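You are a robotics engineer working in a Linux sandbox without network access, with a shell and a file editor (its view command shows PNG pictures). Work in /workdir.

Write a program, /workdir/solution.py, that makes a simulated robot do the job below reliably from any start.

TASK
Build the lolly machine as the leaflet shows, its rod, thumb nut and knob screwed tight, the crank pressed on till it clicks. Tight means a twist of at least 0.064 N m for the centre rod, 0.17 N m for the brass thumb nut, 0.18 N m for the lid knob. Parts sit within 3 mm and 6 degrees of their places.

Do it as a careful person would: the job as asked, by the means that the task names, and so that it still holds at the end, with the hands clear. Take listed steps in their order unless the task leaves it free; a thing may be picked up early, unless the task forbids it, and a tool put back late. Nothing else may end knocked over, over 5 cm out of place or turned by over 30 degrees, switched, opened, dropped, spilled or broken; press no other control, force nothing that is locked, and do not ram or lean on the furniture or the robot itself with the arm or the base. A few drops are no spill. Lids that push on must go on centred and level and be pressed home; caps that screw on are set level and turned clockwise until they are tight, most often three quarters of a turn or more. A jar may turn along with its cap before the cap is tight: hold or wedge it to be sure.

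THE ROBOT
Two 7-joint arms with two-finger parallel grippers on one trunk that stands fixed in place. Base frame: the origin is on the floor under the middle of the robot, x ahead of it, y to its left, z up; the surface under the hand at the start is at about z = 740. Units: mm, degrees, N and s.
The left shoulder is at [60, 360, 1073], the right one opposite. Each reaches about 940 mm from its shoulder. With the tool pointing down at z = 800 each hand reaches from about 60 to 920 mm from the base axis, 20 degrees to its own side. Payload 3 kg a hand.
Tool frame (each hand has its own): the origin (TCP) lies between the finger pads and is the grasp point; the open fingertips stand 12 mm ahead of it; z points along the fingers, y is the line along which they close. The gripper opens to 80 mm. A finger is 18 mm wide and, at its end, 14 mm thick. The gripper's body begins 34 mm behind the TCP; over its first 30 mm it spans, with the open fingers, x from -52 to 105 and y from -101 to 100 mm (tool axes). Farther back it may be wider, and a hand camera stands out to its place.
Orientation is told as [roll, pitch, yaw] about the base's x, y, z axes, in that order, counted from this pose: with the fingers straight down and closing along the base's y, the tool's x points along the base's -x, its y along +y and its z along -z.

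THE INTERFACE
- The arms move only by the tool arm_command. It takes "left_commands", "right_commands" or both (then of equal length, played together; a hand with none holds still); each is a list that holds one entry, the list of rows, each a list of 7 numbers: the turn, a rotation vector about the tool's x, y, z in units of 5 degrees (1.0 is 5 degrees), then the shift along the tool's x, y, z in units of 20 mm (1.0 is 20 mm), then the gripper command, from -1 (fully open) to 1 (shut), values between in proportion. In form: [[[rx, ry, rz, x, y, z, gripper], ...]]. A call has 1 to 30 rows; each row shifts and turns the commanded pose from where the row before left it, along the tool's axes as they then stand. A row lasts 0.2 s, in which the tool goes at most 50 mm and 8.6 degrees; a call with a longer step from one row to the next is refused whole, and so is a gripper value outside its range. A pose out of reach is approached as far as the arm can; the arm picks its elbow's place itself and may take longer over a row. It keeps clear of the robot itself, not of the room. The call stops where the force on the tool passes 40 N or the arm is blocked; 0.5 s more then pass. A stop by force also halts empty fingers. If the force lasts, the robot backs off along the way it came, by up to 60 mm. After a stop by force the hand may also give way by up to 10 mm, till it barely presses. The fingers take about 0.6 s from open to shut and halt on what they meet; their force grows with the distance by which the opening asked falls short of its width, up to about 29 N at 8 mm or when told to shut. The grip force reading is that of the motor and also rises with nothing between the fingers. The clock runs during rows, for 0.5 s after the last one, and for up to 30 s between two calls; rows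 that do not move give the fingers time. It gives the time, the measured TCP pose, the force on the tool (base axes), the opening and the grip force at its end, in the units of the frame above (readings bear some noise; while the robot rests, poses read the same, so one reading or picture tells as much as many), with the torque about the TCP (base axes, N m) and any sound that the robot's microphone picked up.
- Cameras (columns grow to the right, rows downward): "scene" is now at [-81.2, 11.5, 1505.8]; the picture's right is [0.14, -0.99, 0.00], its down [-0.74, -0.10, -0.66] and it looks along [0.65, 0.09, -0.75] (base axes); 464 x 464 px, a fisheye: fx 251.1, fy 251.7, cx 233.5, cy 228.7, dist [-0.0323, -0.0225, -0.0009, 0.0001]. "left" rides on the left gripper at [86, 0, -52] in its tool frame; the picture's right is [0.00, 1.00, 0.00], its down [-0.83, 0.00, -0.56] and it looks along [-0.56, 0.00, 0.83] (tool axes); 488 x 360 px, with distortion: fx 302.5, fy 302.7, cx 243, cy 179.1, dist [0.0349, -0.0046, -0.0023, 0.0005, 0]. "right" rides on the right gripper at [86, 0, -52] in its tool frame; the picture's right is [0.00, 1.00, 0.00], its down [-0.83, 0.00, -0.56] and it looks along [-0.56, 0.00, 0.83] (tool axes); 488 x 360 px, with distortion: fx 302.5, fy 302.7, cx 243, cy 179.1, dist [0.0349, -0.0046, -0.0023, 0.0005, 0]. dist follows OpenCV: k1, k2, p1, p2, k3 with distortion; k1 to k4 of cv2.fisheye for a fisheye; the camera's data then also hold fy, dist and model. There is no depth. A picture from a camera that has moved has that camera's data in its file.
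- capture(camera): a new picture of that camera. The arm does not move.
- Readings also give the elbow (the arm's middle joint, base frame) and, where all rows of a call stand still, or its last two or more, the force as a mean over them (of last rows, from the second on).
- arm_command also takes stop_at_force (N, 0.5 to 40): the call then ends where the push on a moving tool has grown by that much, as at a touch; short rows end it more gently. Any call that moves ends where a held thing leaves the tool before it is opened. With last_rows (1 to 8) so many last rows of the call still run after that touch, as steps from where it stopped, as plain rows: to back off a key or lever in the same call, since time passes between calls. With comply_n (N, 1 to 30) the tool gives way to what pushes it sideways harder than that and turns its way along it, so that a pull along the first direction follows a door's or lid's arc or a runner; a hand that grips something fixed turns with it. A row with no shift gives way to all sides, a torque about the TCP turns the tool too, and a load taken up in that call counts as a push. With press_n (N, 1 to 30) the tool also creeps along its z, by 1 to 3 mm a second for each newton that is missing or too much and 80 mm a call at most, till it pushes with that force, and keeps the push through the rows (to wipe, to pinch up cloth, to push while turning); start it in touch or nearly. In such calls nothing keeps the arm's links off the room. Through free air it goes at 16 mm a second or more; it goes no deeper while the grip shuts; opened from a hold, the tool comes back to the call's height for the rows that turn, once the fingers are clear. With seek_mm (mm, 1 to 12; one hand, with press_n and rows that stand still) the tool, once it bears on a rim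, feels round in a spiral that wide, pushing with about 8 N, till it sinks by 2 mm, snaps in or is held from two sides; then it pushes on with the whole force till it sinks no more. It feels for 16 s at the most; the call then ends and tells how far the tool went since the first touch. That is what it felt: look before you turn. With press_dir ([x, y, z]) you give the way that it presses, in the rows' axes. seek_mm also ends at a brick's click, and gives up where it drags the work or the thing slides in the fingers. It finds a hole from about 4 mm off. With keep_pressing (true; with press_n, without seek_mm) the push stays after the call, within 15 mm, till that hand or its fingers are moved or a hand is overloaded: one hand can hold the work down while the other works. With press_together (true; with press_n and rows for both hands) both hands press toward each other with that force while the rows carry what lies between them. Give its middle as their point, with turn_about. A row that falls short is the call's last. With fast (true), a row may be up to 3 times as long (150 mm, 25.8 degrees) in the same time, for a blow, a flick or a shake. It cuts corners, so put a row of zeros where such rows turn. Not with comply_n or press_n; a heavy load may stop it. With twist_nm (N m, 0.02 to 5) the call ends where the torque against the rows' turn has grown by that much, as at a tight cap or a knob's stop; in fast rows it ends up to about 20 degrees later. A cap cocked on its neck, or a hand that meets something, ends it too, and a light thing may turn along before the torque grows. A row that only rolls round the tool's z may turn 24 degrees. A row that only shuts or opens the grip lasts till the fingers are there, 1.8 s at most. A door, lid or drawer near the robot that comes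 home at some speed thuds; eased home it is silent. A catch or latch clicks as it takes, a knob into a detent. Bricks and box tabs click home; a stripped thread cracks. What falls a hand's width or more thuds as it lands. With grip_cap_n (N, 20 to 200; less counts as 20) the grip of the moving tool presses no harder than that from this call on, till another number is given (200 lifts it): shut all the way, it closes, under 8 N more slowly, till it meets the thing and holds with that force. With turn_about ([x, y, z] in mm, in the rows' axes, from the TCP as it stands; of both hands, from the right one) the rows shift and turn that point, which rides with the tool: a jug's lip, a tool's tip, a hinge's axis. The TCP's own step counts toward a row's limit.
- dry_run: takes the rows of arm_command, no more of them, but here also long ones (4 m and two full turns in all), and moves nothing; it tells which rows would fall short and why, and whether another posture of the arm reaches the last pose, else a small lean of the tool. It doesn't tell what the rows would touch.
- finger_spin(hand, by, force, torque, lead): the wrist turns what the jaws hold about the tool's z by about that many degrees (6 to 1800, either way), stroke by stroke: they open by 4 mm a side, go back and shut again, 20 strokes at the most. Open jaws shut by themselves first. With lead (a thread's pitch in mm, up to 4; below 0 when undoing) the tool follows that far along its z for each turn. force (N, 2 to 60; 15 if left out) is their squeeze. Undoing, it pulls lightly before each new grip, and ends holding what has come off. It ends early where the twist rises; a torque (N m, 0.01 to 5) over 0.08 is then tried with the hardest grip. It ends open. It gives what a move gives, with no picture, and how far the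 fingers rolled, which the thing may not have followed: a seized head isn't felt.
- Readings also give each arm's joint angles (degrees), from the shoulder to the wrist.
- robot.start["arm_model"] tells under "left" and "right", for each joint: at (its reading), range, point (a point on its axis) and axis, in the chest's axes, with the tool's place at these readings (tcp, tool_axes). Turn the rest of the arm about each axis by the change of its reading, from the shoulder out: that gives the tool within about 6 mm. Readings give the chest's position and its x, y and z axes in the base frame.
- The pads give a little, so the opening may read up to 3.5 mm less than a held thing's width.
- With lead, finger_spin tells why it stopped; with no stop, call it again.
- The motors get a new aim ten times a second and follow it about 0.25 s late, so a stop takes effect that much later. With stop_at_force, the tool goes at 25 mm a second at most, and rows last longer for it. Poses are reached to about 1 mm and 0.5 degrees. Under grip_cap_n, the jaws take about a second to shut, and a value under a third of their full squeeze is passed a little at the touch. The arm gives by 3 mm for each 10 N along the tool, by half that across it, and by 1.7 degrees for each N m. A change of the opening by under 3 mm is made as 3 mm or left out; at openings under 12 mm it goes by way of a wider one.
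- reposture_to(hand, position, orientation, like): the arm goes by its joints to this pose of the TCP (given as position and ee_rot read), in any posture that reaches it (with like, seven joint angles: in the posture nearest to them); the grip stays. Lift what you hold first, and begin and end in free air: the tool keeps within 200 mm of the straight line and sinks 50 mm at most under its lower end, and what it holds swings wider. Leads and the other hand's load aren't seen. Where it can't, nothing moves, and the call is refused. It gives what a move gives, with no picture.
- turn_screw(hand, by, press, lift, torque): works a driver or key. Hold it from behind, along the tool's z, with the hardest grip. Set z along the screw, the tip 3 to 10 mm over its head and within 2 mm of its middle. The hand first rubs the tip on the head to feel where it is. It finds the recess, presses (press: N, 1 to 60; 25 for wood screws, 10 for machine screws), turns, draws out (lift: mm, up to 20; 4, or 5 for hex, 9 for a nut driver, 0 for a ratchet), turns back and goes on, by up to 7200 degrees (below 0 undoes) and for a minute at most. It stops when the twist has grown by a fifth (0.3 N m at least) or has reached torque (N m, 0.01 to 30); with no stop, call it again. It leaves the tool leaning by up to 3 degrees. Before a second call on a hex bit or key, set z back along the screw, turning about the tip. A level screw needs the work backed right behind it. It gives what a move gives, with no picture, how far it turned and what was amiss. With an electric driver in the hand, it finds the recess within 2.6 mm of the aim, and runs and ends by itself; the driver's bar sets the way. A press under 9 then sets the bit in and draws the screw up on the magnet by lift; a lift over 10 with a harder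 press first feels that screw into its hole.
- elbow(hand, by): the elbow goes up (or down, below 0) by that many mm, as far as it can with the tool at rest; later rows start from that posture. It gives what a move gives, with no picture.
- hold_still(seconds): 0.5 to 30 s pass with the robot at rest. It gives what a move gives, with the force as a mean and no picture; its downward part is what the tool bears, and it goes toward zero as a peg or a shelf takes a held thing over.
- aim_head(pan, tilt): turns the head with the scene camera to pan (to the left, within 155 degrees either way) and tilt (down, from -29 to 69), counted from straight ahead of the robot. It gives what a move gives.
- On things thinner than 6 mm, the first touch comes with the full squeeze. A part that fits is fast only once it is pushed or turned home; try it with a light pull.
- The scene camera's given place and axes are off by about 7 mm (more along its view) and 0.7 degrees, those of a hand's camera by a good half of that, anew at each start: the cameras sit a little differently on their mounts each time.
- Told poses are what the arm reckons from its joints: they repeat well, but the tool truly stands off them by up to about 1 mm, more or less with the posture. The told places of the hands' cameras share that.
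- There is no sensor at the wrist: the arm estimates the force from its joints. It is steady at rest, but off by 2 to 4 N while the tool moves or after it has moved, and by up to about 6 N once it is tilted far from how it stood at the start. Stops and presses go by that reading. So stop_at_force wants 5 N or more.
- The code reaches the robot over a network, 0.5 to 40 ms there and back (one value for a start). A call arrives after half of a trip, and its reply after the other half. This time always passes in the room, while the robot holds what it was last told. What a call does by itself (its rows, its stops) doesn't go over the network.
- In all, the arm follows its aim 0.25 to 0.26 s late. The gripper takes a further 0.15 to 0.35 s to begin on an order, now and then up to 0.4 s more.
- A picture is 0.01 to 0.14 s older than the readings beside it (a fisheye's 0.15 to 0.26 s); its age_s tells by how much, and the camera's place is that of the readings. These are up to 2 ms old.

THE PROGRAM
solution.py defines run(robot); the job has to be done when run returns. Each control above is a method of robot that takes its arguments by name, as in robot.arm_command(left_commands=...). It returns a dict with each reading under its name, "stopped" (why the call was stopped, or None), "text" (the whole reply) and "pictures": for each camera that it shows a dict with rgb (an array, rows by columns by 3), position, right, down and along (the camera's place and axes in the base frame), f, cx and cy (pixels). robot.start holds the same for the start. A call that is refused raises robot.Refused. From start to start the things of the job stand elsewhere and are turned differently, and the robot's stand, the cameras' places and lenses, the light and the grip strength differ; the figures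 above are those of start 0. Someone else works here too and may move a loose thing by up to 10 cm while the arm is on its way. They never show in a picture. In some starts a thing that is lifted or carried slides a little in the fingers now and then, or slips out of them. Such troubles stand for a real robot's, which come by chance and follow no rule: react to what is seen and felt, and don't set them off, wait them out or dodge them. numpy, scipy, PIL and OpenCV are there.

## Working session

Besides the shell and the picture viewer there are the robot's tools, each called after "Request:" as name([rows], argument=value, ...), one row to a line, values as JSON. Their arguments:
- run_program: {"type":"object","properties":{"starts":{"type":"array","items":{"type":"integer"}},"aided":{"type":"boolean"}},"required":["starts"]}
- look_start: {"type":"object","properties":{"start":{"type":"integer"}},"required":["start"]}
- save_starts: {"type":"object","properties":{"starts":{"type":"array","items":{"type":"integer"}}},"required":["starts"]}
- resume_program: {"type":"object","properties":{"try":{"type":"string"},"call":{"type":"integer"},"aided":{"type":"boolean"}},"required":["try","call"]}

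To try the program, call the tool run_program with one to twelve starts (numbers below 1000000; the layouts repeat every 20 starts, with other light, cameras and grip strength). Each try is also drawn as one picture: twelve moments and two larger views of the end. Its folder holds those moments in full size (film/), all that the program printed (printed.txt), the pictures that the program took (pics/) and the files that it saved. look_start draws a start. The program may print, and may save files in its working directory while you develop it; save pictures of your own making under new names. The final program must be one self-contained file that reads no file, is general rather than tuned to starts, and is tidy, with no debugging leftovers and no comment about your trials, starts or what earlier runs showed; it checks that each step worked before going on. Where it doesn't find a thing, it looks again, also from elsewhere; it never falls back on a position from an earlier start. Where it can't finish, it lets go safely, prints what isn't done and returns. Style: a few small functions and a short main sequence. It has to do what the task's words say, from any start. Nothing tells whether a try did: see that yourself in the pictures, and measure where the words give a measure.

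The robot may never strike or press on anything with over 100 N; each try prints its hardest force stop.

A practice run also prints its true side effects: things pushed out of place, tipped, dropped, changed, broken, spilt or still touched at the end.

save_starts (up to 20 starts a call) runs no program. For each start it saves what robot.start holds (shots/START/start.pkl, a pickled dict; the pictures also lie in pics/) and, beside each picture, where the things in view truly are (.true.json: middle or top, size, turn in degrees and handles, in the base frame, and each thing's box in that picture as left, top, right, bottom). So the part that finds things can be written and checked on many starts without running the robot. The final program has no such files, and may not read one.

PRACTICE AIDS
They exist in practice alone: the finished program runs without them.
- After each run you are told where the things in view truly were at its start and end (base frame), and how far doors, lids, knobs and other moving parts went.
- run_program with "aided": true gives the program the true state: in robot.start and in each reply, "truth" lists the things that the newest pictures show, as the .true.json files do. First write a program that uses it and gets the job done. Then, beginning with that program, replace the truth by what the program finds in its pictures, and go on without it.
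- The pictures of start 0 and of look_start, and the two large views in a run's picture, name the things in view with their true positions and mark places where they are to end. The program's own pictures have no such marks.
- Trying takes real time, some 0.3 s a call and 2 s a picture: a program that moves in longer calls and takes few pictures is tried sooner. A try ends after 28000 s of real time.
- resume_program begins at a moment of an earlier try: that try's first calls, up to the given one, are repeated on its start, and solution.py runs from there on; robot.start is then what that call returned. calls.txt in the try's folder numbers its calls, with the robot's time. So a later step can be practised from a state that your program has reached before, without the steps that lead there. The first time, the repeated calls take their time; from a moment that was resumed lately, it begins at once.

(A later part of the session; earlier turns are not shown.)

```bash
cd /workdir && cat src/j_plan.py
```

```text
Plan = collections.namedtuple('Plan', 'take put hand grip place goal')


def turns_of(name):
    """The turns about its own upright that leave a part looking the same."""
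    return np.array([turn(z=yaw) for yaw in range(0, 360, 360 if name in KEYED else 15)])


def brace_poses():
    """Tool poses in the body's frame with the shut fingertips just behind it, opposite the crank shaft."""
    poses = []
    for roll, (yaw, tilt) in itertools.product(span(50, 12.5), [(-90, -12), (-90, -25), (-90, -38), (90, 50)]):
        pose = turn(y=roll) @ tool(yaw=yaw, tilt=tilt)
        poses.append(shift(0, 42, 76) @ pose @ shift(-8.7 * np.sign(tilt), 0, -12))
    return np.array(poses)


def plan_brace(bench, hand, pressing):
    """The room and the pose for the other hand to back the body while `hand` is at the pose `pressing`."""
    poses = bench.places['body'] @ brace_poses()
    beside = hand.spheres(hand.postures([pressing])[0], 40)[0]
    room = np.min([bench.rate(bench.other(hand), shift(*back * bench.places['body'][:3, 1]) @ poses, 0, bench.machine(), beside)
                   for back in (0, 15)], 0)
    return room.max(), poses[room.argmax()]


def opening_for(grip):
    return min(grip.width + grip.play, 80)


def rate_taking(bench, hand, name, grip, places):
    """The room for a grip at each of a part's places; a grip like one that has failed counts as cramped."""
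    poses = places @ grip.pose
    room = bench.rate(hand, poses, opening_for(grip), [name, 'holder' if in_holder(bench, name) else name])
    for failed in bench.failed_grips:
        room = np.where((abs(poses - failed) < (0.3, 0.3, 0.3, 3)).all((1, 2)), np.minimum(room, 8) - 6, room)
    lowest = (poses[:, 2, :3] @ hand_corners(opening_for(grip)).T).min(1) + poses[:, 2, 3]
    return np.where((lowest > TABLE - 2) & (abs(poses[:, 2, 1]) < 0.5) & (poses[:, 2, 2] < -0.3), room, -99)


def rate_putting(bench, hand, name, grip, goals):
    """The room for holding a part at each of the goals; at the crank's seat the other hand needs room, too."""
    if name not in SEATS or np.linalg.norm((goals[0] - seats_of(bench, name)[0])[:3, 3]) > 1:
        return bench.rate(hand, goals @ grip.pose, opening_for(grip), [name])
    room = bench.rate(hand, goals @ grip.pose, opening_for(grip), [name, *bench.machine()])
    return np.minimum(room, plan_brace(bench, hand, goals[0] @ grip.pose)[0]) if name == 'crank' else room


def seats_of(bench, name):
    """The poses that a part may end in."""
    turns = grid([0], [0], [0], [0], [0], (0, -8, 8, -16, 16)) if name == 'dish' else turns_of(name)
    return bench.places['body'] @ SEATS[name] @ turns


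def plan_carry(bench, name, grips, goals):
    """The roomiest way to take a part and hold it at one of the goals."""
    options, place = [], bench.places[name]
    places = place[None] if has_heading(name, place) else place @ turns_of(name)
    for hand, grip in itertools.product(bench.hands, grips):
        take, put = rate_taking(bench, hand, name, grip, places), rate_putting(bench, hand, name, grip, goals)
        options.append(Plan(take.max(), put.max(), hand, grip, places[take.argmax()], goals[put.argmax()]))
    return max(options, key=lambda plan: min(max(plan.take, -8) + 12, plan.put) + 0.01 * (plan.put + 3 * plan.take))


def plan_fitting(bench, name):
    plan = plan_carry(bench, name, GRIPS[name][:1], seats_of(bench, name))
    if len(GRIPS[name]) > 1 and (plan.take < 12 or plan.put < 25):
        plan = plan_carry(bench, name, GRIPS[name], seats_of(bench, name))
    return plan


def pinches(name, poses):
    """Grips whose pads meet opposite faces of a part, with the hand clear of the table at each of the part's poses."""
    points, up, grips = SHAPES[name].scatter(2500), poses[0][2, :3], []
    axes = np.eye(3) if name in KEYED else turns_of(name)[:12 if has_heading(name, poses[0]) else 1:3, :3, 0]
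    for axis, sign, tilt in itertools.product([axis for axis in axes if abs(axis @ up) < 0.5], (1, -1), range(-50, 71, 5)):
        frame = np.eye(4)
        frame[:3, :3] = Rotation.align_vectors([sign * axis, up], np.eye(3)[1:], [1e4, 1])[0].as_matrix()
        frame = frame @ tool(tilt=tilt)
        local = carry(inv(frame), points)
        spots = local[:400] + np.random.default_rng(0).uniform(-7, 7, (400, 3))
        spots[:, 1], corners = local[:, 1].mean(), hand_corners(min(np.ptp(local[:, 1]) + 12, 80))
        heights = [carry(pose @ frame, spots[:, None] + corners)[..., 2].min(1) for pose in poses]
        spots = spots[(np.min(heights, 0) > TABLE + 2) & (np.linalg.norm(spots - local.mean(0), axis=1) < 55)]
        x, y, z = abs(local[:, 0] - spots[:, :1]), local[:, 1], local[:, 2] - spots[:, 2:]
        swept, pad = (x < 11) & (z < 14), (x < 7) & (abs(z - 2) < 7)
        high, low = np.where(swept, y, -99).max(1), np.where(swept, y, 99).min(1)
        touch = np.minimum((pad & (y > high[:, None] - 0.6)).sum(1), (pad & (y < low[:, None] + 0.6)).sum(1))
        touch = touch * (high - low < 72) * (z.min(1) > -33)
        while touch.max(initial=0) > 4:
            k = touch.argmax()
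            grips.append((touch[k], Grip(frame @ shift(spots[k, 0], (high + low)[k] / 2, spots[k, 2]), (high - low)[k])))
            touch = touch * (np.linalg.norm(spots - spots[k], axis=1) > 18)
    return [grip for touch, grip in grips if touch > 0.6 * max(touch for touch, _ in grips)]


def settings(name, place):
    """Ways to put down a part that lies as given, best first, as (lean aimed at, lean at letting go, grips).

    It is stood upright if it can be, or else turned so that it can be righted next, or else left lying as it is.
    """
    halfway = resting(name, turn(x=-90 if name in ('coin', 'crank') else 75))
    for lean in [] if alike(place, upright(name)) else [upright(name), halfway][:2 - alike(place, halfway, 25)]:
        axis = unit(np.cross(place[2, :3], lean[2, :3]) + (1e-3, 0, 0))
        for short, drop in (0, 1.5), (12, 1.5), (25, 1.5), (12, 10), (35, 1.5), (45, 1.5), (35, 12), (52, 12), (57, 22):
            up = comes_to_rest(name, (lean @ turn(*1.1 * short * axis))[2, :3])
            if up @ place[2, :3] < 0.85 if lean is halfway else up @ lean[2, :3] > 0.85:
                loose = shift(z=drop) @ resting(name, lean @ turn(*short * axis))
                grips = pinches(name, [place, shift(z=TABLE) @ loose])
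                if grips:
                    yield lean, loose, grips
    lean = upright(name) if alike(place, upright(name)) else resting(name, place)
    grips = pinches(name, [place, shift(z=TABLE + 1.5) @ lean])
    if grips:
        yield lean, shift(z=1.5) @ lean, grips


def free_spots(bench, name, lean):
    """Roomy spots and headings on the table, from which a part with that lean can be taken further."""
    spots = grid(np.arange(400, 700, 25), span(425, 25), [TABLE])
    away = [np.linalg.norm((spots - bench.places[thing])[:, :2, 3], axis=1) for thing in ('body', name)]
    merit = np.minimum(bench.free(name, spots @ lean), 50) + np.minimum(away[0], 220) / 4 - away[1] / 20
    spots = (spots[np.argsort(-merit)[:48:3], None] @ grid([0], [0], [0], [0], [0], range(0, 360, 30))).reshape(-1, 4, 4)
    ready, rooms = alike(lean, upright(name)), [np.full(len(spots), -99)]
    grips = GRIPS[name] if ready else next(settings(name, shift(z=TABLE) @ lean), [[]])[-1]
    for hand, grip in itertools.product(bench.hands, grips):
        onward = rate_putting(bench, hand, name, grip, seats_of(bench, name)).max() if ready else 99
        rooms.append(np.minimum(rate_taking(bench, hand, name, grip, spots @ lean), onward))
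    room = np.minimum(np.max(rooms, 0), bench.free(name, spots @ lean) - 20)
    return spots[room > min(room.max() - 5, 15)]


def plan_setting(bench, name):
    """The best way to put a part on a free spot that there is room for, or else the least cramped one."""
    plans = []
    for lean, loose, grips in settings(name, bench.places[name]):
        plans.append(plan_carry(bench, name, grips, free_spots(bench, name, lean) @ loose))
        if plans[-1].take > -2 and plans[-1].put > 0:
            return plans[-1]
    return max([plan for plan in plans if plan.take > -14 and plan.put > 0], key=lambda plan: plan.take, default=None)


def rehearse(bench, site, enough):
    """How cramped the steps would be with the machine at a site; it stops counting at `enough`."""
    trial, lack = copy.copy(bench), 0
    trial.places, trial.built = {**bench.places, 'body': site}, []
    if site is not bench.places['body']:
        lack = 25 + max(15 - min(plan_carry(bench, 'body', GRIPS['body'], site[None])[:2]), 0) ** 2
    for name in SEATS:
        plan = plan_fitting(trial, name)
        lack += max(20 - plan.put, 0) ** 2 + np.clip(6 - plan.take, 0, 8) ** 2
        if lack > enough:
            break
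        trial.built.append(name)
        del trial.places[name]
    return lack


def choose_site(bench):
    """Where to build: where the body stands, if the arms can work there, or else on a free spot close by."""
    body = bench.places['body']
    sites = grid(np.arange(440, 700, 15), span(240, 15), [TABLE], [0], [0], np.arange(-210, 31, 15))
    gaps = bench.free('body', sites)
    sites, gaps = sites[gaps > 8], gaps[gaps > 8]
    fronts = [sites @ SEATS[name] @ GRIPS[name][0].pose for name in ('dish', 'crank')]
    rooms = [gap_to(moved_spheres(poses, hand_spheres(54)), bench.obstacles(['body', 'dish'])) for poses in fronts]
    yaws = np.array([yaw_of(site) for site in sites])
    way = np.linalg.norm((sites - body)[:, :2, 3], axis=1) / 40
    cost = way - np.minimum(gaps, 20) / 2 - np.minimum(np.min(rooms, 0), 22) + abs(abs(wrap(yaws + 90)) - 45) / 10
    best = rehearse(bench, body, np.inf), body
    for _ in range(40):
        if best[0] < 35 or not np.isfinite(cost).any():
            break
        k = cost.argmin()
        best = min(best, (rehearse(bench, sites[k], best[0]), sites[k]), key=lambda entry: entry[0])
        cost[(np.linalg.norm((sites - sites[k])[:, :2, 3], axis=1) < 40) & (yaws == yaws[k])] = np.inf
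    debug('site', '', None, None, body[:2, 3], yaw_of(body), best[1][:2, 3], yaw_of(best[1]), best[0])
    return best[1]


# ---------------------------------------------------------------- handling parts
```

```bash
cd /workdir && cat src/k_handle.py src/z_main.py
```

```text
def measure(bench, views, name):
    """Refines the place of a part that is about to be taken; the last picture must still show it there."""
    place, shape = bench.places[name], SHAPES[name]
    lean, heading = 0.03 * (name == 'rod' and in_holder(bench, name)), has_heading(name, place)
    nudges = grid(span(8, 1), span(8, 1), [0], [0], [0], span(12 * heading, 3))
    pose, edges = refit(views, shape, place, (3, 3, 0.1, lean, lean, 4 * heading), shift(*place[:3, 3]), nudges)
    last = fit(views[-1:], shape, pose, (0.1, 0.1), (2,))[1]
    debug('measure', name, views[-1], [(name, pose)], as_six(inv(place) @ pose), edges, last)
    if last < 0.25:
        raise Trouble(f'the {name} is not where it was')
    bench.places[name] = pose


def measure_load(hand, views, spread=(0.08, 0.5, 1.5, 0.5, 0.5, 0.5)):
    """Finds how the load sits in the fingers; one picture is believed about a larger slide only if that fits far better."""
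    name, expected = hand.load, hand.pose @ hand.held
    about = shift(*hand.pose[:3, 3]) @ turn(z=yaw_of(hand.pose @ DOWN))
    nudges = np.r_[grid(span(6, 1), [0], np.arange(-10, 5), [0], span(18, 3)), grid([0], [0], [0], span(6, 2), span(6, 2), span(24, 2))]
    kept = refit(views, SHAPES[name], expected, spread, about, grid([0]))
    slid = refit(views, SHAPES[name], expected, (1, 0.5, 1, 2, 2, 2), about, nudges)
    pose, edges = slid if slid[1] > kept[1] * (1.5 if len(views) == 1 else 1) else kept
    for view in views: debug('load', name, view, [(name, pose)], as_six(inv(about) @ pose @ inv(expected) @ about), kept[1], slid[1], hand.width, 'SLID' * (pose is slid[0] and len(views) == 1))
    hand.held = inv(hand.pose) @ pose


def grasp(bench, name, plan):
    hand, grip, views = plan.hand, plan.grip, []
    bench.places[name] = plan.place
    bench.make_way(hand)
    above = shift(z=65) @ plan.place @ grip.pose
    openings = [opening for opening in range(20, 81, 20)
                if gap_to(moved_spheres(above[None], hand_spheres(opening)), bench.obstacles([name])) > min(plan.take, 10)]
    bench.travel(hand, above, max([opening_for(grip), *openings]))
    for height in 25, 0:
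        views.append(hand.look())
        measure(bench, views, name)
        goal = bench.places[name] @ grip.pose
        if height:
            hand.grip(opening_for(grip))
        if hand.move(shift(z=height) @ goal, speed=60, stop_at_force=8) and hand.pose[2, 3] > goal[2, 3] + 2:
            bench.failed_grips.append(goal)
            raise Trouble(f'something is in the way of the {name}')
    hand.settle(shift(z=1) @ hand.pose if hand.stopped else goal)
    hand.grip(0)
    debug('gripped', name, None, None, hand.width, grip.width, hand.force)
    if hand.width < 1 or abs(hand.width - grip.width) > 3.5:
        hand.grip(opening_for(grip))
        bench.failed_grips.append(goal)
        raise Trouble(f'the fingers missed the {name}')
    hand.origin = bench.places.pop(name)
    hand.load, hand.held = name, inv(hand.pose) @ hand.origin
    measure_load(hand, [hand.look()], (0.3, 1, 0.08, 0.5, 0.3, 1))


def take(bench, name, plan):
    grasp(bench, name, plan)
    plan.hand.reach(shift(z=45 if name in SLOTS else 20) @ plan.hand.pose, speed=80)


def aim_for(hand, goal):
    """The tool pose that brings the held part to a goal; a round part keeps the tool's heading."""
    if not has_heading(hand.load, goal):
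        goal = goal @ turn(z=yaw_of(inv(goal) @ hand.pose @ hand.held))
    return goal @ inv(hand.held)


def release(bench, hand):
    """Opens the fingers a little, and notes where that leaves the load."""
    name, hand.load = hand.load, None
    bench.places[name] = hand.pose @ hand.held
    hand.grip(min(float(hand.width) + (4.5 if name == 'coin' else 10), 80))


def lift_off(hand):
    hand.reach(shift(z=30) @ hand.pose, speed=80)


def set_down(bench, hand, goal):
    """Puts the load on the table, or back in the holder."""
    name = hand.load
    bench.park(bench.other(hand))
    bench.travel(hand, shift(z=45 if name in SLOTS else 25) @ goal @ inv(hand.held))
    view = hand.look()
    measure_load(hand, [view])
    if name == 'rod':
        with contextlib.suppress(Trouble):
            measure_load(hand, [view, side_view(bench, hand)])
    hand.reach(aim_for(hand, shift(z=40 if name in SLOTS else 20) @ goal), speed=50)
    hand.move(aim_for(hand, shift(z=-5) @ goal), speed=25, stop_at_force=14 if name == 'body' else 5)
    debug('set down', name, None, None, as_six(inv(goal) @ hand.pose @ hand.held), hand.force)
    if (hand.pose @ hand.held - goal)[2, 3] > 6 and goal is not hand.origin:
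        raise Trouble(f'something lies under the {name}')
    release(bench, hand)
    bench.places[name] = goal
    lift_off(hand)


# ---------------------------------------------------------------- building

def clear_away(bench):
    """Puts down whatever is held and takes both hands out of the way."""
    with contextlib.suppress(Trouble):
        empty_hands(bench)
    for hand in bench.hands:
        with contextlib.suppress(Trouble):
            if hand.load:
                hand.move(shift(z=TABLE - hand.pose[2, 3]) @ hand.pose, speed=25, stop_at_force=6)
                release(bench, hand)
            bench.park(hand)


def run(robot):
    bench = Bench(robot)
    try:
        find_things(bench)
        persist(bench, place_body, 'body')
        for name in SEATS:
            persist(bench, install, name)
        print('The lolly machine is built.')
    except (Trouble, Stuck) as reason:
        print(f'Stopped: {reason}. Not fitted:', ', '.join(name for name in SEATS if name not in bench.built))
    clear_away(bench)
```

```bash
cd /workdir && cat src/l_build.py
```

```text
# How far from its seat each part is lined up; and, if the hand can't follow it all the way, from where it is let slide.
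STARTS = dict(dish=20, chute=66, coin=38, crank=14, rod=20, bowl=195, rotor=191, guard=171, seat=170, globe=160, plate=65,
              nut=47, lid=61, knob=27)
SLIDES = {'chute': 42, 'coin': 13, 'rotor': 62, 'guard': 48}
Thread = collections.namedtuple('Thread', 'pitch turns torque')
THREADS = {'rod': Thread(1.0, 6, 0.11), 'nut': Thread(1.25, 6, 0.25), 'knob': Thread(1.25, 3, 0.26)}


def measure_machine(bench, view):
    """The machine's place as a picture has it, if that should show enough of it."""
    body, shape = bench.places['body'], machine_shape(*bench.built)
    if view.edge_match(shape, body, body[None]).size < 60:
        return body
    pose, edges = refit([view], shape, body, (3, 3, 0, 0, 0, 2), body, grid(span(12, 1.5), span(12, 1.5), [0], [0], [0], span(12, 3)))
    debug('machine', '', view, [(n, pose @ inv(body) @ p) for n, p in bench.machine().items()], as_six(inv(body) @ pose)[[0, 1, 5]], edges)
    if edges < 0.24:
        raise Trouble('the machine is not where it was')
    return pose


def way_in(bench, name):
    """The frame at a part's seat whose z points back along the way that the part goes in."""
    return bench.places['body'] @ SEATS[name] @ turn(x=90 * (name == 'crank'))


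def offset(bench, name, pose):
    """How far a part is beside its way in, and how far along it from its seat."""
    return (inv(way_in(bench, name)) @ pose)[:3, 3]


def before_seat(bench, name, gap, aside=(0, 0)):
    return shift(*way_in(bench, name)[:3, :3] @ (*aside, gap)) @ bench.places['body'] @ SEATS[name]


def side_view(bench, hand):
    """The other hand's picture of the load, across the first camera's line of sight and placed by the machine in it."""
    pose, body = hand.pose @ hand.held, bench.places['body']
    view = bench.look_at(pose[:3, 3], 230, yaw_of(hand.pose @ DOWN) + np.outer((-1, 1), 90 + span(45, 15)).ravel(), -40)
    seen = measure_machine(bench, view.behind((SHAPES[hand.load], pose)))
    return view.seen_from(body @ inv(seen) @ view.camera).behind(*view.blockers, (machine_shape(*bench.built), body))


def line_up(bench, hand, gap, from_side=False):
    """Holds the load at a gap from its seat, going by pictures that show both."""
    view = hand.look()
    measure_load(hand, [view])
    bench.places['body'] = measure_machine(bench, view.behind((SHAPES[hand.load], hand.pose @ hand.held)))
    if from_side or hand.load == 'rod':
        measure_load(hand, [view, side_view(bench, hand)])
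    hand.settle(aim_for(hand, before_seat(bench, hand.load, gap)))


def fetch(bench, name):
    make_ready(bench, name)
    plan = plan_fitting(bench, name)
    debug('plan', name, None, None, plan.hand.side, plan.take, plan.put, [grip is plan.grip for grip in GRIPS[name]].index(True))
    take(bench, name, plan)
    start = shift(*STARTS[name] * way_in(bench, name)[:3, 2]) @ plan.goal
    bench.travel(plan.hand, shift(z=max(TABLE + 140 - start[2, 3], 15)) @ start @ plan.grip.pose)
    if start[2, 3] < TABLE + 120:
        line_up(bench, plan.hand, STARTS[name])
    return plan.hand


def feed_in(bench, hand):
    """Brings the load to its seat or its thread; where it catches, it backs off and tries a little to the side."""
    name, caught, misses = hand.load, np.inf, 0
    end = THREADS[name].pitch * THREADS[name].turns if name in THREADS else SLIDES.get(name, 0)
    for peck in range(32):
        gap = offset(bench, name, hand.pose @ hand.held)[2]
        debug('fed', name, None, None, offset(bench, name, hand.pose @ hand.held), hand.force, misses)
        missed = peck and gap < end - 4.5
        if not missed and gap < end + (12 if name in SLIDES else 3):
            return
        misses, caught = (0, np.inf) if missed else (0, gap) if gap < caught - 3 else (misses + 1, min(gap, caught))
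        aside = carry(turn(z=137.5 * misses), (0.55 * misses ** 0.5, 0, 0))[:2]
        back = STARTS[name] if missed else min(gap + 4, STARTS[name])
        hand.reach(shift(*(back - gap) * way_in(bench, name)[:3, 2]) @ hand.pose, speed=50)
        if misses % 6 == 0:
            line_up(bench, hand, back, (missed or misses) and name != 'crank')
        hand.settle(aim_for(hand, before_seat(bench, name, back, aside)))
        goal = aim_for(hand, before_seat(bench, name, SLIDES.get(name, end - 6), aside))
        hand.move(goal, speed=12 if misses or name in THREADS else 25, stop_at_force=5)
    raise Trouble(f'the {name} does not go in')


def slot_in(bench, hand):
    """Enters a plate corner first, along the slot's back wall, and lowers it as far as the fingers can follow."""
    corner = [(-17.5, -2, 4, 11), (-17.5, -2, -4.5, 11), (-17.5, 1, -4.5, 11), (-25.2, 1, -4.5, 11),
              (-25.8, 1, -5, 6), (-25.8, 0.6, -6, 3), (-25, 0, -8, 0)]
    name = hand.load
    for _ in range(3):
        line_up(bench, hand, STARTS[name])
        mouth = bench.places['body'] @ shift(0, -53.4, 82)
        path = [aim_for(hand, mouth @ shift(x, y, z) @ turn(y=-lean) @ shift(x=25)) for x, y, z, lean in corner]
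        hand.settle(path[0])
        if not any(hand.move(pose, speed=25, stop_at_force=10) for pose in path[1:]):
            hand.move(aim_for(hand, before_seat(bench, name, SLIDES[name])), speed=25, stop_at_force=8)
        debug('slotted', name, None, None, offset(bench, name, hand.pose @ hand.held), hand.force)
        if not hand.stopped:
            return
        hand.reach(shift(z=12) @ hand.pose, speed=50)
    raise Trouble(f'the {name} does not enter its slot')


def brace(bench, hand):
    """Backs the body with the other hand's fingertips."""
    other, back = bench.other(hand), bench.places['body'][:3, 1]
    room, pose = plan_brace(bench, hand, aim_for(hand, before_seat(bench, 'crank', 0)))
    debug('brace', '', None, None, room, as_six(inv(bench.places['body']) @ pose @ inv(DOWN)))
    bench.travel(other, shift(*15 * back) @ pose, 0)
    other.move(shift(*-2 * back) @ pose, speed=15, stop_at_force=5)


def push_till_click(hand, way, reach):
    """Pushes in small steps, then eases off; tells whether there was a click."""
    start, clicked = hand.pose, False
    for _ in range(reach):
        hand.play([np.r_[2 * way @ hand.pose[:3, :3], 0, 0, 0]])
        debug('push', '', None, None, (hand.pose - start)[:3, 3] @ way, hand.force @ way, hand.force)
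        clicked = 'snap' in hand.text
        if clicked or hand.stopped or hand.force @ way < -33 or (hand.pose - start)[:3, 3] @ way > reach:
            break
    hand.stay(2, press_n=1, press_dir=list(way @ hand.pose[:3, :3]))
    return clicked


def press_on(bench, hand):
    """Pushes the crank on its shaft until it clicks: in the grip, or if it slides there, with the shut fingers."""
    brace(bench, hand)
    feed_in(bench, hand)
    back, other, holding = bench.places['body'][:3, 1], bench.other(hand), hand.pose
    clicked = 'snap' in hand.text or push_till_click(hand, back, 11)
    release(bench, hand)
    if not clicked:
        hand.reach(shift(*-28 * back - 7 * UP) @ holding, speed=60)
        hand.grip(0)
        clicked = push_till_click(hand, back, 36)
        hand.reach(shift(*-10 * back) @ hand.pose, speed=60)
    if clicked:
        bench.loose.remove('crank')
    lift_off(hand)
    other.reach(shift(*15 * back) @ other.pose, speed=80)
    bench.park(other)


def tighten(bench, hand):
    """Screws the load down until the twist is reached twice running."""
    name, thread, tight = hand.load, THREADS[hand.load], 0
    x, y, lowest = hand.pose[:3, 3] - offset(bench, name, hand.pose @ hand.held) * UP
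    bench.places[name], hand.load, opening = hand.pose @ hand.held, None, float(hand.width) + 10
    for _ in range(thread.turns + 3):
        try:
            hand.call('finger_spin', hand=hand.side, by=45 if tight else 720, force=25, torque=thread.torque, lead=thread.pitch)
            tight = (tight + 1) * ('rose to the torque' in hand.text)
            debug('spun', name, None, None, as_six(inv(shift(x, y, lowest)) @ hand.pose @ DOWN), hand.joints[6])
            if 'nothing' in hand.text:
                raise Trouble(f'the fingers lost the {name}')
        finally:
            hand.grip(opening)
        if tight == 2:
            return bench.loose.remove(name)
        hand.settle(tool(x, y, max(hand.pose[2, 3], lowest), yaw_of(hand.pose @ DOWN)))
    raise Trouble(f'the {name} does not get tight')


def view_machine(bench, name, sides=(-1, 1)):
    """A picture of a part's seat, from in front if it is there, which also brings the machine's place up to date."""
    seat = SEATS.get(name, shift(y=-1))
    yaws = 90 + np.outer(sides, np.arange(10, 50 if seat[1, 3] else 180, 15)).ravel()
    view = bench.look_at(centre(name, bench.places['body'] @ seat), 165 + SHAPES[name].radius, yaw_of(bench.places['body']) + yaws)
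    bench.places['body'] = measure_machine(bench, view.behind((SHAPES[name], bench.places['body'] @ seat)) if name in SEATS else view)
    return view


def inspect(bench, name):
    """Looks for a part at its seat or on its way in, from several sides; tells its gap from the seat if it is there."""
    for sides in (-1, 1), [-1], [1]:
        view = view_machine(bench, name, sides)
        view.blockers.append((machine_shape(*bench.built), bench.places['body']))
        nudges = grid([0], [0], np.arange(0, SLIDES.get(name, 0) + 12, 0.5))
        pose, edges = refit([view], SHAPES[name], before_seat(bench, name, 0), (0.6, 0.6, 0.6, 0.5, 0.5), way_in(bench, name), nudges)
        debug('inspect', name, view, [*bench.machine().items(), (name, pose)], as_six(inv(before_seat(bench, name, 0)) @ pose), edges)
        if edges > 0.43:
            bench.places[name] = pose
            return offset(bench, name, pose)[2]
    return None


def make_ready(bench, name):
    """Moves a part until it lies so that a hand has room to take it for fitting."""
    for _ in range(8):
        standing = name in KEYED or bench.places[name][2, 2] > 0.99
        room = plan_fitting(bench, name).take if standing else -99
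        plan = room < -3 and not in_holder(bench, name) and plan_setting(bench, name)
        if room < -3: debug('not ready', name, None, None, standing, room, bench.places[name][2, :3], *(plan and (plan.hand.side, plan.take, plan.put, plan.goal[2, :3]) or ()))
        if not plan and room > -14:
            return
        if not plan:
            raise Trouble(f'the {name} lies so that no hand can take it')
        take(bench, name, plan)
        set_down(bench, plan.hand, plan.goal)
        if not make_sure(bench, name, centre(name, plan.goal), leans_of(name)):
            raise Trouble(f'the {name} did not stay where it was put')
    raise Trouble(f'the {name} does not stay upright')


def in_machine(bench, name):
    return np.hypot(*offset(bench, name, bench.places[name])[:2]) < 8 and offset(bench, name, bench.places[name])[2] < STARTS[name]


def accept(bench, name, gap):
    """Counts a part as fitted if it is seen at its seat and, where it has to be, is fastened."""
    if gap is not None and abs(gap) < 2.8 and name not in bench.loose:
        del bench.places[name]
        bench.built.append(name)
    return name in bench.built


def install(bench, name):
    if in_machine(bench, name):
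        plan = plan_fitting(bench, name)
        hand = plan.hand
        grasp(bench, name, plan._replace(place=shift(*(bench.places[name] - plan.goal)[:3, 3]) @ plan.goal))
    else:
        hand = fetch(bench, name)
    if name == 'crank':
        press_on(bench, hand)
    else:
        (slot_in if name in ('chute', 'coin') else feed_in)(bench, hand)
        bench.park(bench.other(hand))
        (tighten if name in THREADS else release)(bench, hand)
        lift_off(hand)
    if not accept(bench, name, inspect(bench, name)):
        raise Trouble(f'the {name} is not fast in its place')


def place_body(bench, name):
    site = choose_site(bench)
    if site is not bench.places[name]:
        plan = plan_carry(bench, name, GRIPS[name], site[None])
        take(bench, name, plan)
        set_down(bench, plan.hand, site)
    view_machine(bench, name)


class Stuck(Exception):
    """There is no way to go on."""


def empty_hands(bench):
    for hand in bench.hands:
        if hand.load:
            set_down(bench, hand, hand.origin)


def take_stock(bench, name):
    """Frees the hands and finds the machine and a part again; tells whether the part has ended up fitted."""
    empty_hands(bench)
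    try:
        view_machine(bench, 'body')
    except Trouble:
        search(bench, 'body', bench.places['body'][:3, 3], [upright('body')])
        if name == 'dish':
            place_body(bench, 'body')
    if name == 'body':
        return False
    near = centre(name, bench.places[name])
    gap = inspect(bench, name) if np.hypot(*(near - centre(name, before_seat(bench, name, 0)))[:2]) < 15 else None
    if gap is None and not (name in SLOTS and search_holder(bench, name)):
        search(bench, name, near, leans_of(name))
    return accept(bench, name, gap)


def persist(bench, step, name):
    """Carries out a step; after trouble it takes stock and tries again."""
    for attempt in range(8):
        try:
            if not (attempt and take_stock(bench, name)):
                step(bench, name)
            return
        except Trouble as trouble:
            debug('TROUBLE', str(trouble), None, None, getattr(trouble, 'pose', np.eye(4))[:3, 3])
            if isinstance(trouble, Slip):
                bench.places[trouble.name] = on_table(*centre(trouble.name, trouble.pose)[:2]) @ upright(trouble.name)
    raise Stuck(f'the {name} could not be fitted')
```

```bash
cd /workdir && cat src/a_head.py src/c_parts.py src/f_hand.py
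```

```text
"""Builds the lolly machine with two arms.

Poses are 4x4 matrices in the base frame, in mm. Parts are found by colour, then measured by fitting the
edges of their models to hand-camera pictures: on the table before each grip, in the fingers before each
insertion, and in the machine afterwards.
"""
import collections
import contextlib
import copy
import functools
import itertools

import cv2
import numpy as np
from scipy.spatial import ConvexHull
from scipy.spatial.transform import Rotation, Slerp

TABLE = 740.0
UP = np.array([0.0, 0.0, 1.0])
DOWN = np.diag([-1.0, 1.0, -1.0, 1.0])


# ---------------------------------------------------------------- poses

def unit(v):
    return v / np.maximum(np.linalg.norm(v, axis=-1, keepdims=True), 1e-9)


def shift(x=0.0, y=0.0, z=0.0):
    pose = np.eye(4)
    pose[:3, 3] = x, y, z
    return pose


def turn(x=0.0, y=0.0, z=0.0):
    """The turn by a rotation vector in degrees."""
    pose = np.eye(4)
    pose[:3, :3] = cv2.Rodrigues(np.radians([x, y, z]))[0]
    return pose


def nudge(six):
    return shift(*six[:3]) @ turn(*six[3:])


def as_six(pose):
    return np.r_[pose[:3, 3], Rotation.from_matrix(pose[:3, :3]).as_rotvec(degrees=True)]


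def inv(pose):
    return np.linalg.inv(pose)


def carry(pose, points):
    return np.asarray(points, float) @ pose[:3, :3].T + pose[:3, 3]


def yaw_of(pose):
    return np.degrees(np.arctan2(pose[1, 0], pose[0, 0]))


def wrap(angle):
    return (angle + 180) % 360 - 180


def on_table(x, y, yaw=0.0):
    return shift(x, y, TABLE) @ turn(z=yaw)


def tool(x=0.0, y=0.0, z=0.0, yaw=0.0, tilt=0.0):
    """A tool pose. At yaw 0 the camera is on the -x side; a positive tilt brings it up over the fingers."""
    return shift(x, y, z) @ turn(z=yaw) @ turn(y=tilt) @ DOWN


def between(poses, marks, wanted):
    """Interpolates poses that stand at rising marks."""
    poses = np.array(poses)
    result = np.tile(np.eye(4), (len(wanted), 1, 1))
    result[:, :3, :3] = Slerp(marks, Rotation.from_matrix(poses[:, :3, :3]))(np.minimum(wanted, marks[-1])).as_matrix()
    result[:, :3, 3] = np.transpose([np.interp(wanted, marks, column) for column in poses[:, :3, 3].T])
    return result


def grid(*steps):
    """All nudges made of the given lists of three shifts and three turns."""
    six = np.array(list(itertools.product(*steps, *[[0.0]] * (6 - len(steps)))))
    poses = np.tile(np.eye(4), (len(six), 1, 1))
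    poses[:, :3, 3], poses[:, :3, :3] = six[:, :3], Rotation.from_rotvec(six[:, 3:], degrees=True).as_matrix()
    return poses


def span(half, step):
    return np.arange(-half, half + step / 2, step)


# ---------------------------------------------------------------- the kit
# Each part has its own frame as it sits in the machine: z up from its underside, the front toward -y.

def ring(*profile):
    return lathe(*profile, profile[0])


def forward(solid, height=0.0):
    """Lays a solid of revolution so that its axis points to the front."""
    return carry(shift(z=height) @ turn(x=90), solid)


def body_solids():
    half = [(23, -111), (28, -109), (32.3, -105), (57.3, -50.5), (57.3, 47.5), (54.3, 54.5), (47.3, 57.5)]
    foot = np.array(half + [(-x, y) for x, y in half[::-1]])
    rail = np.array([(29.8, -59.2), (29.8, -50.5), (25.8, -50.5), (25.8, -56.3), (21, -56.3), (21, -59.2)])
    return [loft((foot, 0), (foot, 7.7)),
            loft((squircle(51), 7.7), (squircle(43.2), 24.5), (squircle(39.8), 93), (squircle(33), 105)),
            box(-29.8, 29.8, -50.5, -38, 7.7, 81.8), box(-29.8, 29.8, -59.2, -50.5, 7.7, 26.5),
            *mirrored(loft((rail, 26.5), (rail, 81.8))),
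            carry(shift(y=-86.3), ring((17.3, 7.7), (19.8, 7.7), (19.8, 13.4), (17.3, 13.4))),
            lathe((2.9, 105), (2.9, 116.4), (0, 116.4), sides=16)]


def globe_profile():
    angles = np.linspace(-1, 1, 13) * np.arccos(0.6)
    return [(30, 0), *zip(50 * np.cos(angles), 50 + 50 * np.sin(angles)), (30, 100), (27.1, 100), (27.1, 91)]


def holder_solids():
    slot = [box(-29.8, 29.8, 5, 12.8, 7, 28), *mirrored(box(25.9, 29.8, -4.5, 5, 7, 28))]
    return [box(-120, 70, -24.8, 24.8, 0, 7.3), box(70, 120, -30, 30, 0, 35),
            *(solid + (x, 0, 0) for x in (-80, 10) for solid in slot)]


SHAPES = {
    'leaflet': Shape(loft((rectangle(-210, 210, -96, 96), 0), (rectangle(-210, 210, 50, 60), 265)), spacing=8),
    'holder': Shape(*holder_solids(), spacing=4),
    'body': Shape(*body_solids()),
    'dish': Shape(lathe((0, 0), (16, 0), (17, 10), (21, 17.4), (20, 17.4), (16, 10), (14.7, 1.9), (0, 1.9))),
    'chute': Shape(box(-25, 25, -2.3, 2.3, 0, 28), box(-13.9, 13.9, -19.5, -2.3, 22, 24),
                   *mirrored(box(11, 13.9, -19.5, -2.3, 5.6, 22)), rounding=0.5),
    'coin': Shape(box(-25, 25, -2.5, 2.5, 0, 46),
                  forward(lathe((14, 2.5), (14, 13.5), (4, 13.5), (4, 20.9), (0, 20.9)), 18), rounding=0.5),
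    'crank': Shape(box(-19.4, 19.4, -22, -10.4, -4.5, 4.5),
                   forward(lathe((4, 10.4), (4, 0), (8.1, 0), (8.1, 10.4), (0, 10.4))), rounding=1.6),
    'rod': Shape(lathe((0, 0), (6, 0), (6, 126), (3.7, 126), (3.7, 184), (0, 184), sides=20)),
    'bowl': Shape(ring((6.6, 0), (32.4, 0), (32.4, 32.5), (29, 32.5), (29, 4), (6.6, 4))),
    'rotor': Shape(ring((6.6, 0), (27.4, 0), (27.4, 10), (10.9, 10), (10.9, 20), (6.6, 20))),
    'guard': Shape(ring((6.6, 0), (27.4, 0), (27.4, 2.6), (10.9, 2.6), (10.9, 16.8), (6.6, 16.8))),
    'seat': Shape(ring((25.3, 0), (28.5, 0), (28.5, 5.5), (34, 5.5), (34, 15.5), (30.7, 15.5), (30.7, 9.2), (25.3, 9.2)), dark=True),
    'globe': Shape(lathe(*globe_profile())),
    'plate': Shape(ring((4.8, 0), (25.5, 0), (25.5, 6.2), (29.9, 6.2), (29.9, 8.9), (10.9, 8.9), (10.9, 16.9), (4.8, 16.9))),
    'nut': Shape(ring((4.2, 0), (11.7, 0), (11.7, 14.2), (4.2, 14.2))),
    'lid': Shape(ring((4.8, 0), (34, 0), (34, 11), (33.2, 16.5), (31, 21.3), (25, 26.2), (15, 30.1), (4.8, 32.2))),
    'knob': Shape(lathe((0, 0), (9.6, 0), (9.6, 6), (13.9, 6), (13.9, 18.9), (11.8, 21), (0, 21)), spacing=1, dark=True),
}
BARE, RED, BLUE, YELLOW, BLACK, WOOD, GREY, UNSEEN = range(8)
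COLOURS = dict.fromkeys(SHAPES, GREY) | {'holder': WOOD, 'body': RED, 'bowl': RED, 'lid': RED, 'guard': BLUE, 'coin': YELLOW,
                                         'rotor': YELLOW, 'nut': YELLOW, 'seat': BLACK, 'knob': BLACK}
FINGER = Shape(box(-9.3, 9.6, -0.2, 15.5, -6.8, 10.5),
               loft(*[(rectangle(-11.5, 11.5, 10, 29), z) for z in (-37, -22)], (rectangle(-9.5, 9.5, 7, 17), -6)), spacing=20)


def pad_edges(width):
    """The straight edges of both finger pads, in the tool frame."""
    lines = np.array([((9, 1.5, 9.4), (9, 8, 9.4)), ((9, 9.35, 8.4), (9, 9.43, -4.6)),
                      ((7.5, 7.97, -6.13), (-6, 7.97, -6.13)), ((-7.56, 1.5, -6.13), (-7.56, 7, -6.13))]) + (0, width / 2, 0)
    return Wire(*lines, *lines * (1, -1, 1))


SEATS = {'dish': shift(0, -86.3, 7.7), 'chute': shift(0, -53.3, 26.2), 'coin': shift(0, -53.3, 54.1),
         'crank': shift(0, -66.8, 71.7), 'rod': shift(z=105), 'bowl': shift(z=105), 'rotor': shift(z=109),
         'guard': shift(z=129), 'seat': shift(z=132.8), 'globe': shift(z=141.9), 'plate': shift(z=235.8),
         'nut': shift(z=252.8), 'lid': shift(z=239.8), 'knob': shift(z=272)}
SLOTS = {'coin': shift(10, 2.2, 7.6) @ turn(x=2), 'rod': shift(95, 0, 6)}
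REVERSIBLE = ('crank', 'globe', 'nut')
KEYED = ('leaflet', 'holder', 'body', 'chute', 'coin', 'crank')

# How a part may be held to fit it: the tool's pose in the part's frame, the width between the pads, and how much
# wider they come down. At the globe seat the inner finger has to come down over the ledge, not beside it.
Grip = collections.namedtuple('Grip', 'pose width play', defaults=[12])
GRIPS = {
    'body': [Grip(tool(z=119, yaw=yaw), 6) for yaw in (0, 180, 20, -20, 160, 200)],
    'dish': [Grip(tool(z=19, yaw=90, tilt=-22), 42)],
    'chute': [Grip(tool(0, 0, *pose), 50) for pose in ((27, 90, 0), (27, 90, 14), (28.5, -90, 20))],
    'coin': [Grip(tool(z=46.5), 5), *(Grip(tool(0, 0, 42, yaw, tilt), 50) for yaw, tilt in ((90, 20), (-90, 0)))],
    'crank': [Grip(tool(0, -16.5, 0, yaw, tilt) @ shift(z=-9), 40) for yaw, tilt in ((90, 0), (-90, 20))],
    'rod': [Grip(tool(z=166), 7.5)],
    'bowl': [Grip(tool(0, y, 28, tilt=45) @ shift(z=-5), 3.5) for y in (-30.2, 30.2)],
    'rotor': [Grip(tool(z=24, tilt=45) @ shift(z=-3), 22)],
    'guard': [Grip(tool(z=17, tilt=45) @ shift(z=-3), 22)],
    'seat': [Grip(tool(0, y, 22.7, tilt=45) @ shift(z=-3), 3, 6) for y in (-32.2, 32.2)],
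    'globe': [Grip(tool(z=102, tilt=tilt) @ shift(z=-3), 60) for tilt in (40, -40)],
    'plate': [Grip(tool(z=z, tilt=tilt), 22) for z, tilt in ((22.5, 0), (24.5, -25), (24.5, 25))],
    'nut': [Grip(tool(z=14.5), 23)],
    'lid': [Grip(tool(z=z, tilt=tilt), 68) for z, tilt in ((15, 0), (16.5, -15), (16.5, 15))],
    'knob': [Grip(tool(z=17), 28)],
}


@functools.cache
def machine_shape(*parts):
    return Shape(*SHAPES['body'].solids, *(carry(SEATS[name], solid) for name in parts for solid in SHAPES[name].solids))


# The room that the larger things take, as boxes (x, y, half width, half depth, top) in their frames.
BOXES = {'body': [(0, -4, 58, 62, 8), (0, -76, 48, 10, 8), (0, -98, 38, 13, 14), (0, 0, 45, 45, 117), (0, -52, 30, 8, 82)],
         'holder': [(0, 0, 120, 30, 35)],
         'leaflet': [(0, -72, 212, 26, 95), (0, -22, 212, 26, 180), (0, 50, 212, 50, 268)]}


# ---------------------------------------------------------------- moving a hand

class Trouble(Exception):
    """A step did not go as it should."""


class Slip(Trouble):
    """A part has left the fingers."""

    def __init__(self, name, pose):
        super().__init__(f'the {name} slipped out of the fingers')
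        self.name, self.pose = name, pose


class Hand(Arm):
    """One arm with its gripper and camera, and its latest readings."""

    def __init__(self, robot, side):
        super().__init__(side, robot.start)
        self.robot, self.side = robot, side
        self.read(robot.start)
        self.opening, self.load, self.held, self.origin = 80, None, None, None
        picture = robot.start['pictures'][side]
        camera = shift(*picture['position'])
        camera[:3, :3] = Rotation.from_matrix(np.transpose([picture[k] for k in ('right', 'down', 'along')])).as_matrix()
        self.mount = inv(self.pose) @ camera

    def read(self, reply):
        position, angles, self.joints, self.force, self.torque, self.width = (
            np.array(reply[f'{self.side}_{key}'], float)
            for key in ('position', 'ee_rot', 'joint angles', 'contact_force', 'wrist_torque', 'width'))
        self.pose = shift(*position) @ turn(z=angles[2]) @ turn(y=angles[1]) @ turn(x=angles[0]) @ DOWN
        self.text, self.stopped = reply['text'], reply['stopped']

    def call(self, control, **arguments):
        try:
            self.read(getattr(self.robot, control)(**arguments))
        except self.robot.Refused as refusal:
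            raise Trouble(f'the robot refused a move: {refusal}') from refusal
        if self.load and (self.width < 1 or 'left the tool' in self.text):
            name, self.load = self.load, None
            raise Slip(name, self.pose @ self.held)

    def play(self, steps, **options):
        """Plays steps (three shifts and three turns each, in the tool's axes) until the robot stops them."""
        rows = [[*map(float, (*step[3:] / 5, *step[:3] / 20, 1 - self.opening / 40))] for step in steps]
        for first in range(0, len(rows), 30):
            self.call('arm_command', **{f'{self.side}_commands': [rows[first:first + 30]]}, **options)
            if self.stopped:
                break
        return self.stopped

    def move(self, *poses, speed=240.0, **options):
        """Goes through the poses, easing in and out, at up to `speed` mm a second. Tells why it stopped, if it did."""
        path = [self.pose, *poses]
        legs = np.linalg.norm([as_six(inv(a) @ b).reshape(2, 3) for a, b in itertools.pairwise(path)], axis=2)
        marks = np.r_[0, np.cumsum((legs / (speed / 5, min(speed / 12, 8.3))).max(1) + 1e-4)]
        count = np.arange(1, int(marks[-1] + min(marks[-1], speed / 100) + 1) + 1)
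        pace = np.minimum(np.minimum(count, count[::-1]), 1 + speed / 100)
        stations = between(path, marks, np.r_[0, np.cumsum(pace)] * marks[-1] / pace.sum())
        return self.play([as_six(inv(a) @ b) for a, b in itertools.pairwise(stations)], **options)

    def stay(self, rows=2, **options):
        return self.play(np.zeros((rows, 6)), **options)

    def reach(self, *poses, speed=240.0):
        """Goes through free air."""
        if self.move(*poses, speed=speed) or np.linalg.norm(as_six(inv(self.pose) @ poses[-1])) > 8:
            raise Trouble(f'the {self.side} hand was held up: {self.stopped or "out of reach"}')

    def settle(self, pose, speed=100.0):
        """Goes through free air and takes out what is left of the error."""
        for _ in range(4):
            self.reach(pose, speed=speed)
            if np.linalg.norm(as_six(inv(self.pose) @ pose)) < 0.4:
                break

    def grip(self, opening):
        self.opening = opening
        self.stay(1)

    def drifted(self):
        """Whether the elbow has wandered far from the place that plans assume for it."""
        elbows = self.links(np.array([self.joints, self.postures([self.pose])[0][0]]))[:, 2] @ (*self.pivots[3], 1)
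        return np.linalg.norm(elbows[0] - elbows[1]) > 110

    def load_spheres(self):
        if not self.load:
            return []
        return [(*point, 4) for point in carry(self.held, SHAPES[self.load].spread_points)]

    def bulk(self):
        return self.spheres(self.joints[None], self.width, self.load_spheres())[0]

    def fingers(self):
        return [turn(z=angle) @ shift(y=self.width / 2) for angle in (0, 180)]

    def look(self):
        self.stay(1)
        picture = self.robot.capture(camera=self.side)['pictures'][self.side]
        return View(picture, self.pose @ self.mount, [(FINGER, self.pose @ finger) for finger in self.fingers()])

    def route(self, goal, height):
        """Poses and postures on the way across at a height, from over the hand to over the goal; None if out of reach."""
        rise, fall = (np.linspace(pose, shift(z=max(height - pose[2, 3], 0)) @ pose, 5) for pose in (self.pose, goal))
        rising, rise_slack = self.postures(rise, self.joints)
        falling, fall_slack = self.postures(fall, self.postures([goal])[0][0])
        joints = np.linspace(rising[-1], falling[-1], 26)
        poses = self.links(joints)[:, -1] @ self.tool
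        poses[:, 2, 3] = np.linspace(rise[-1, 2, 3], fall[-1, 2, 3], 26)
        poses[[0, -1]] = rise[-1], fall[-1]
        return (poses, self.postures(poses, joints)[0]) if min(*rise_slack[1:], *fall_slack) > -5 else None
```

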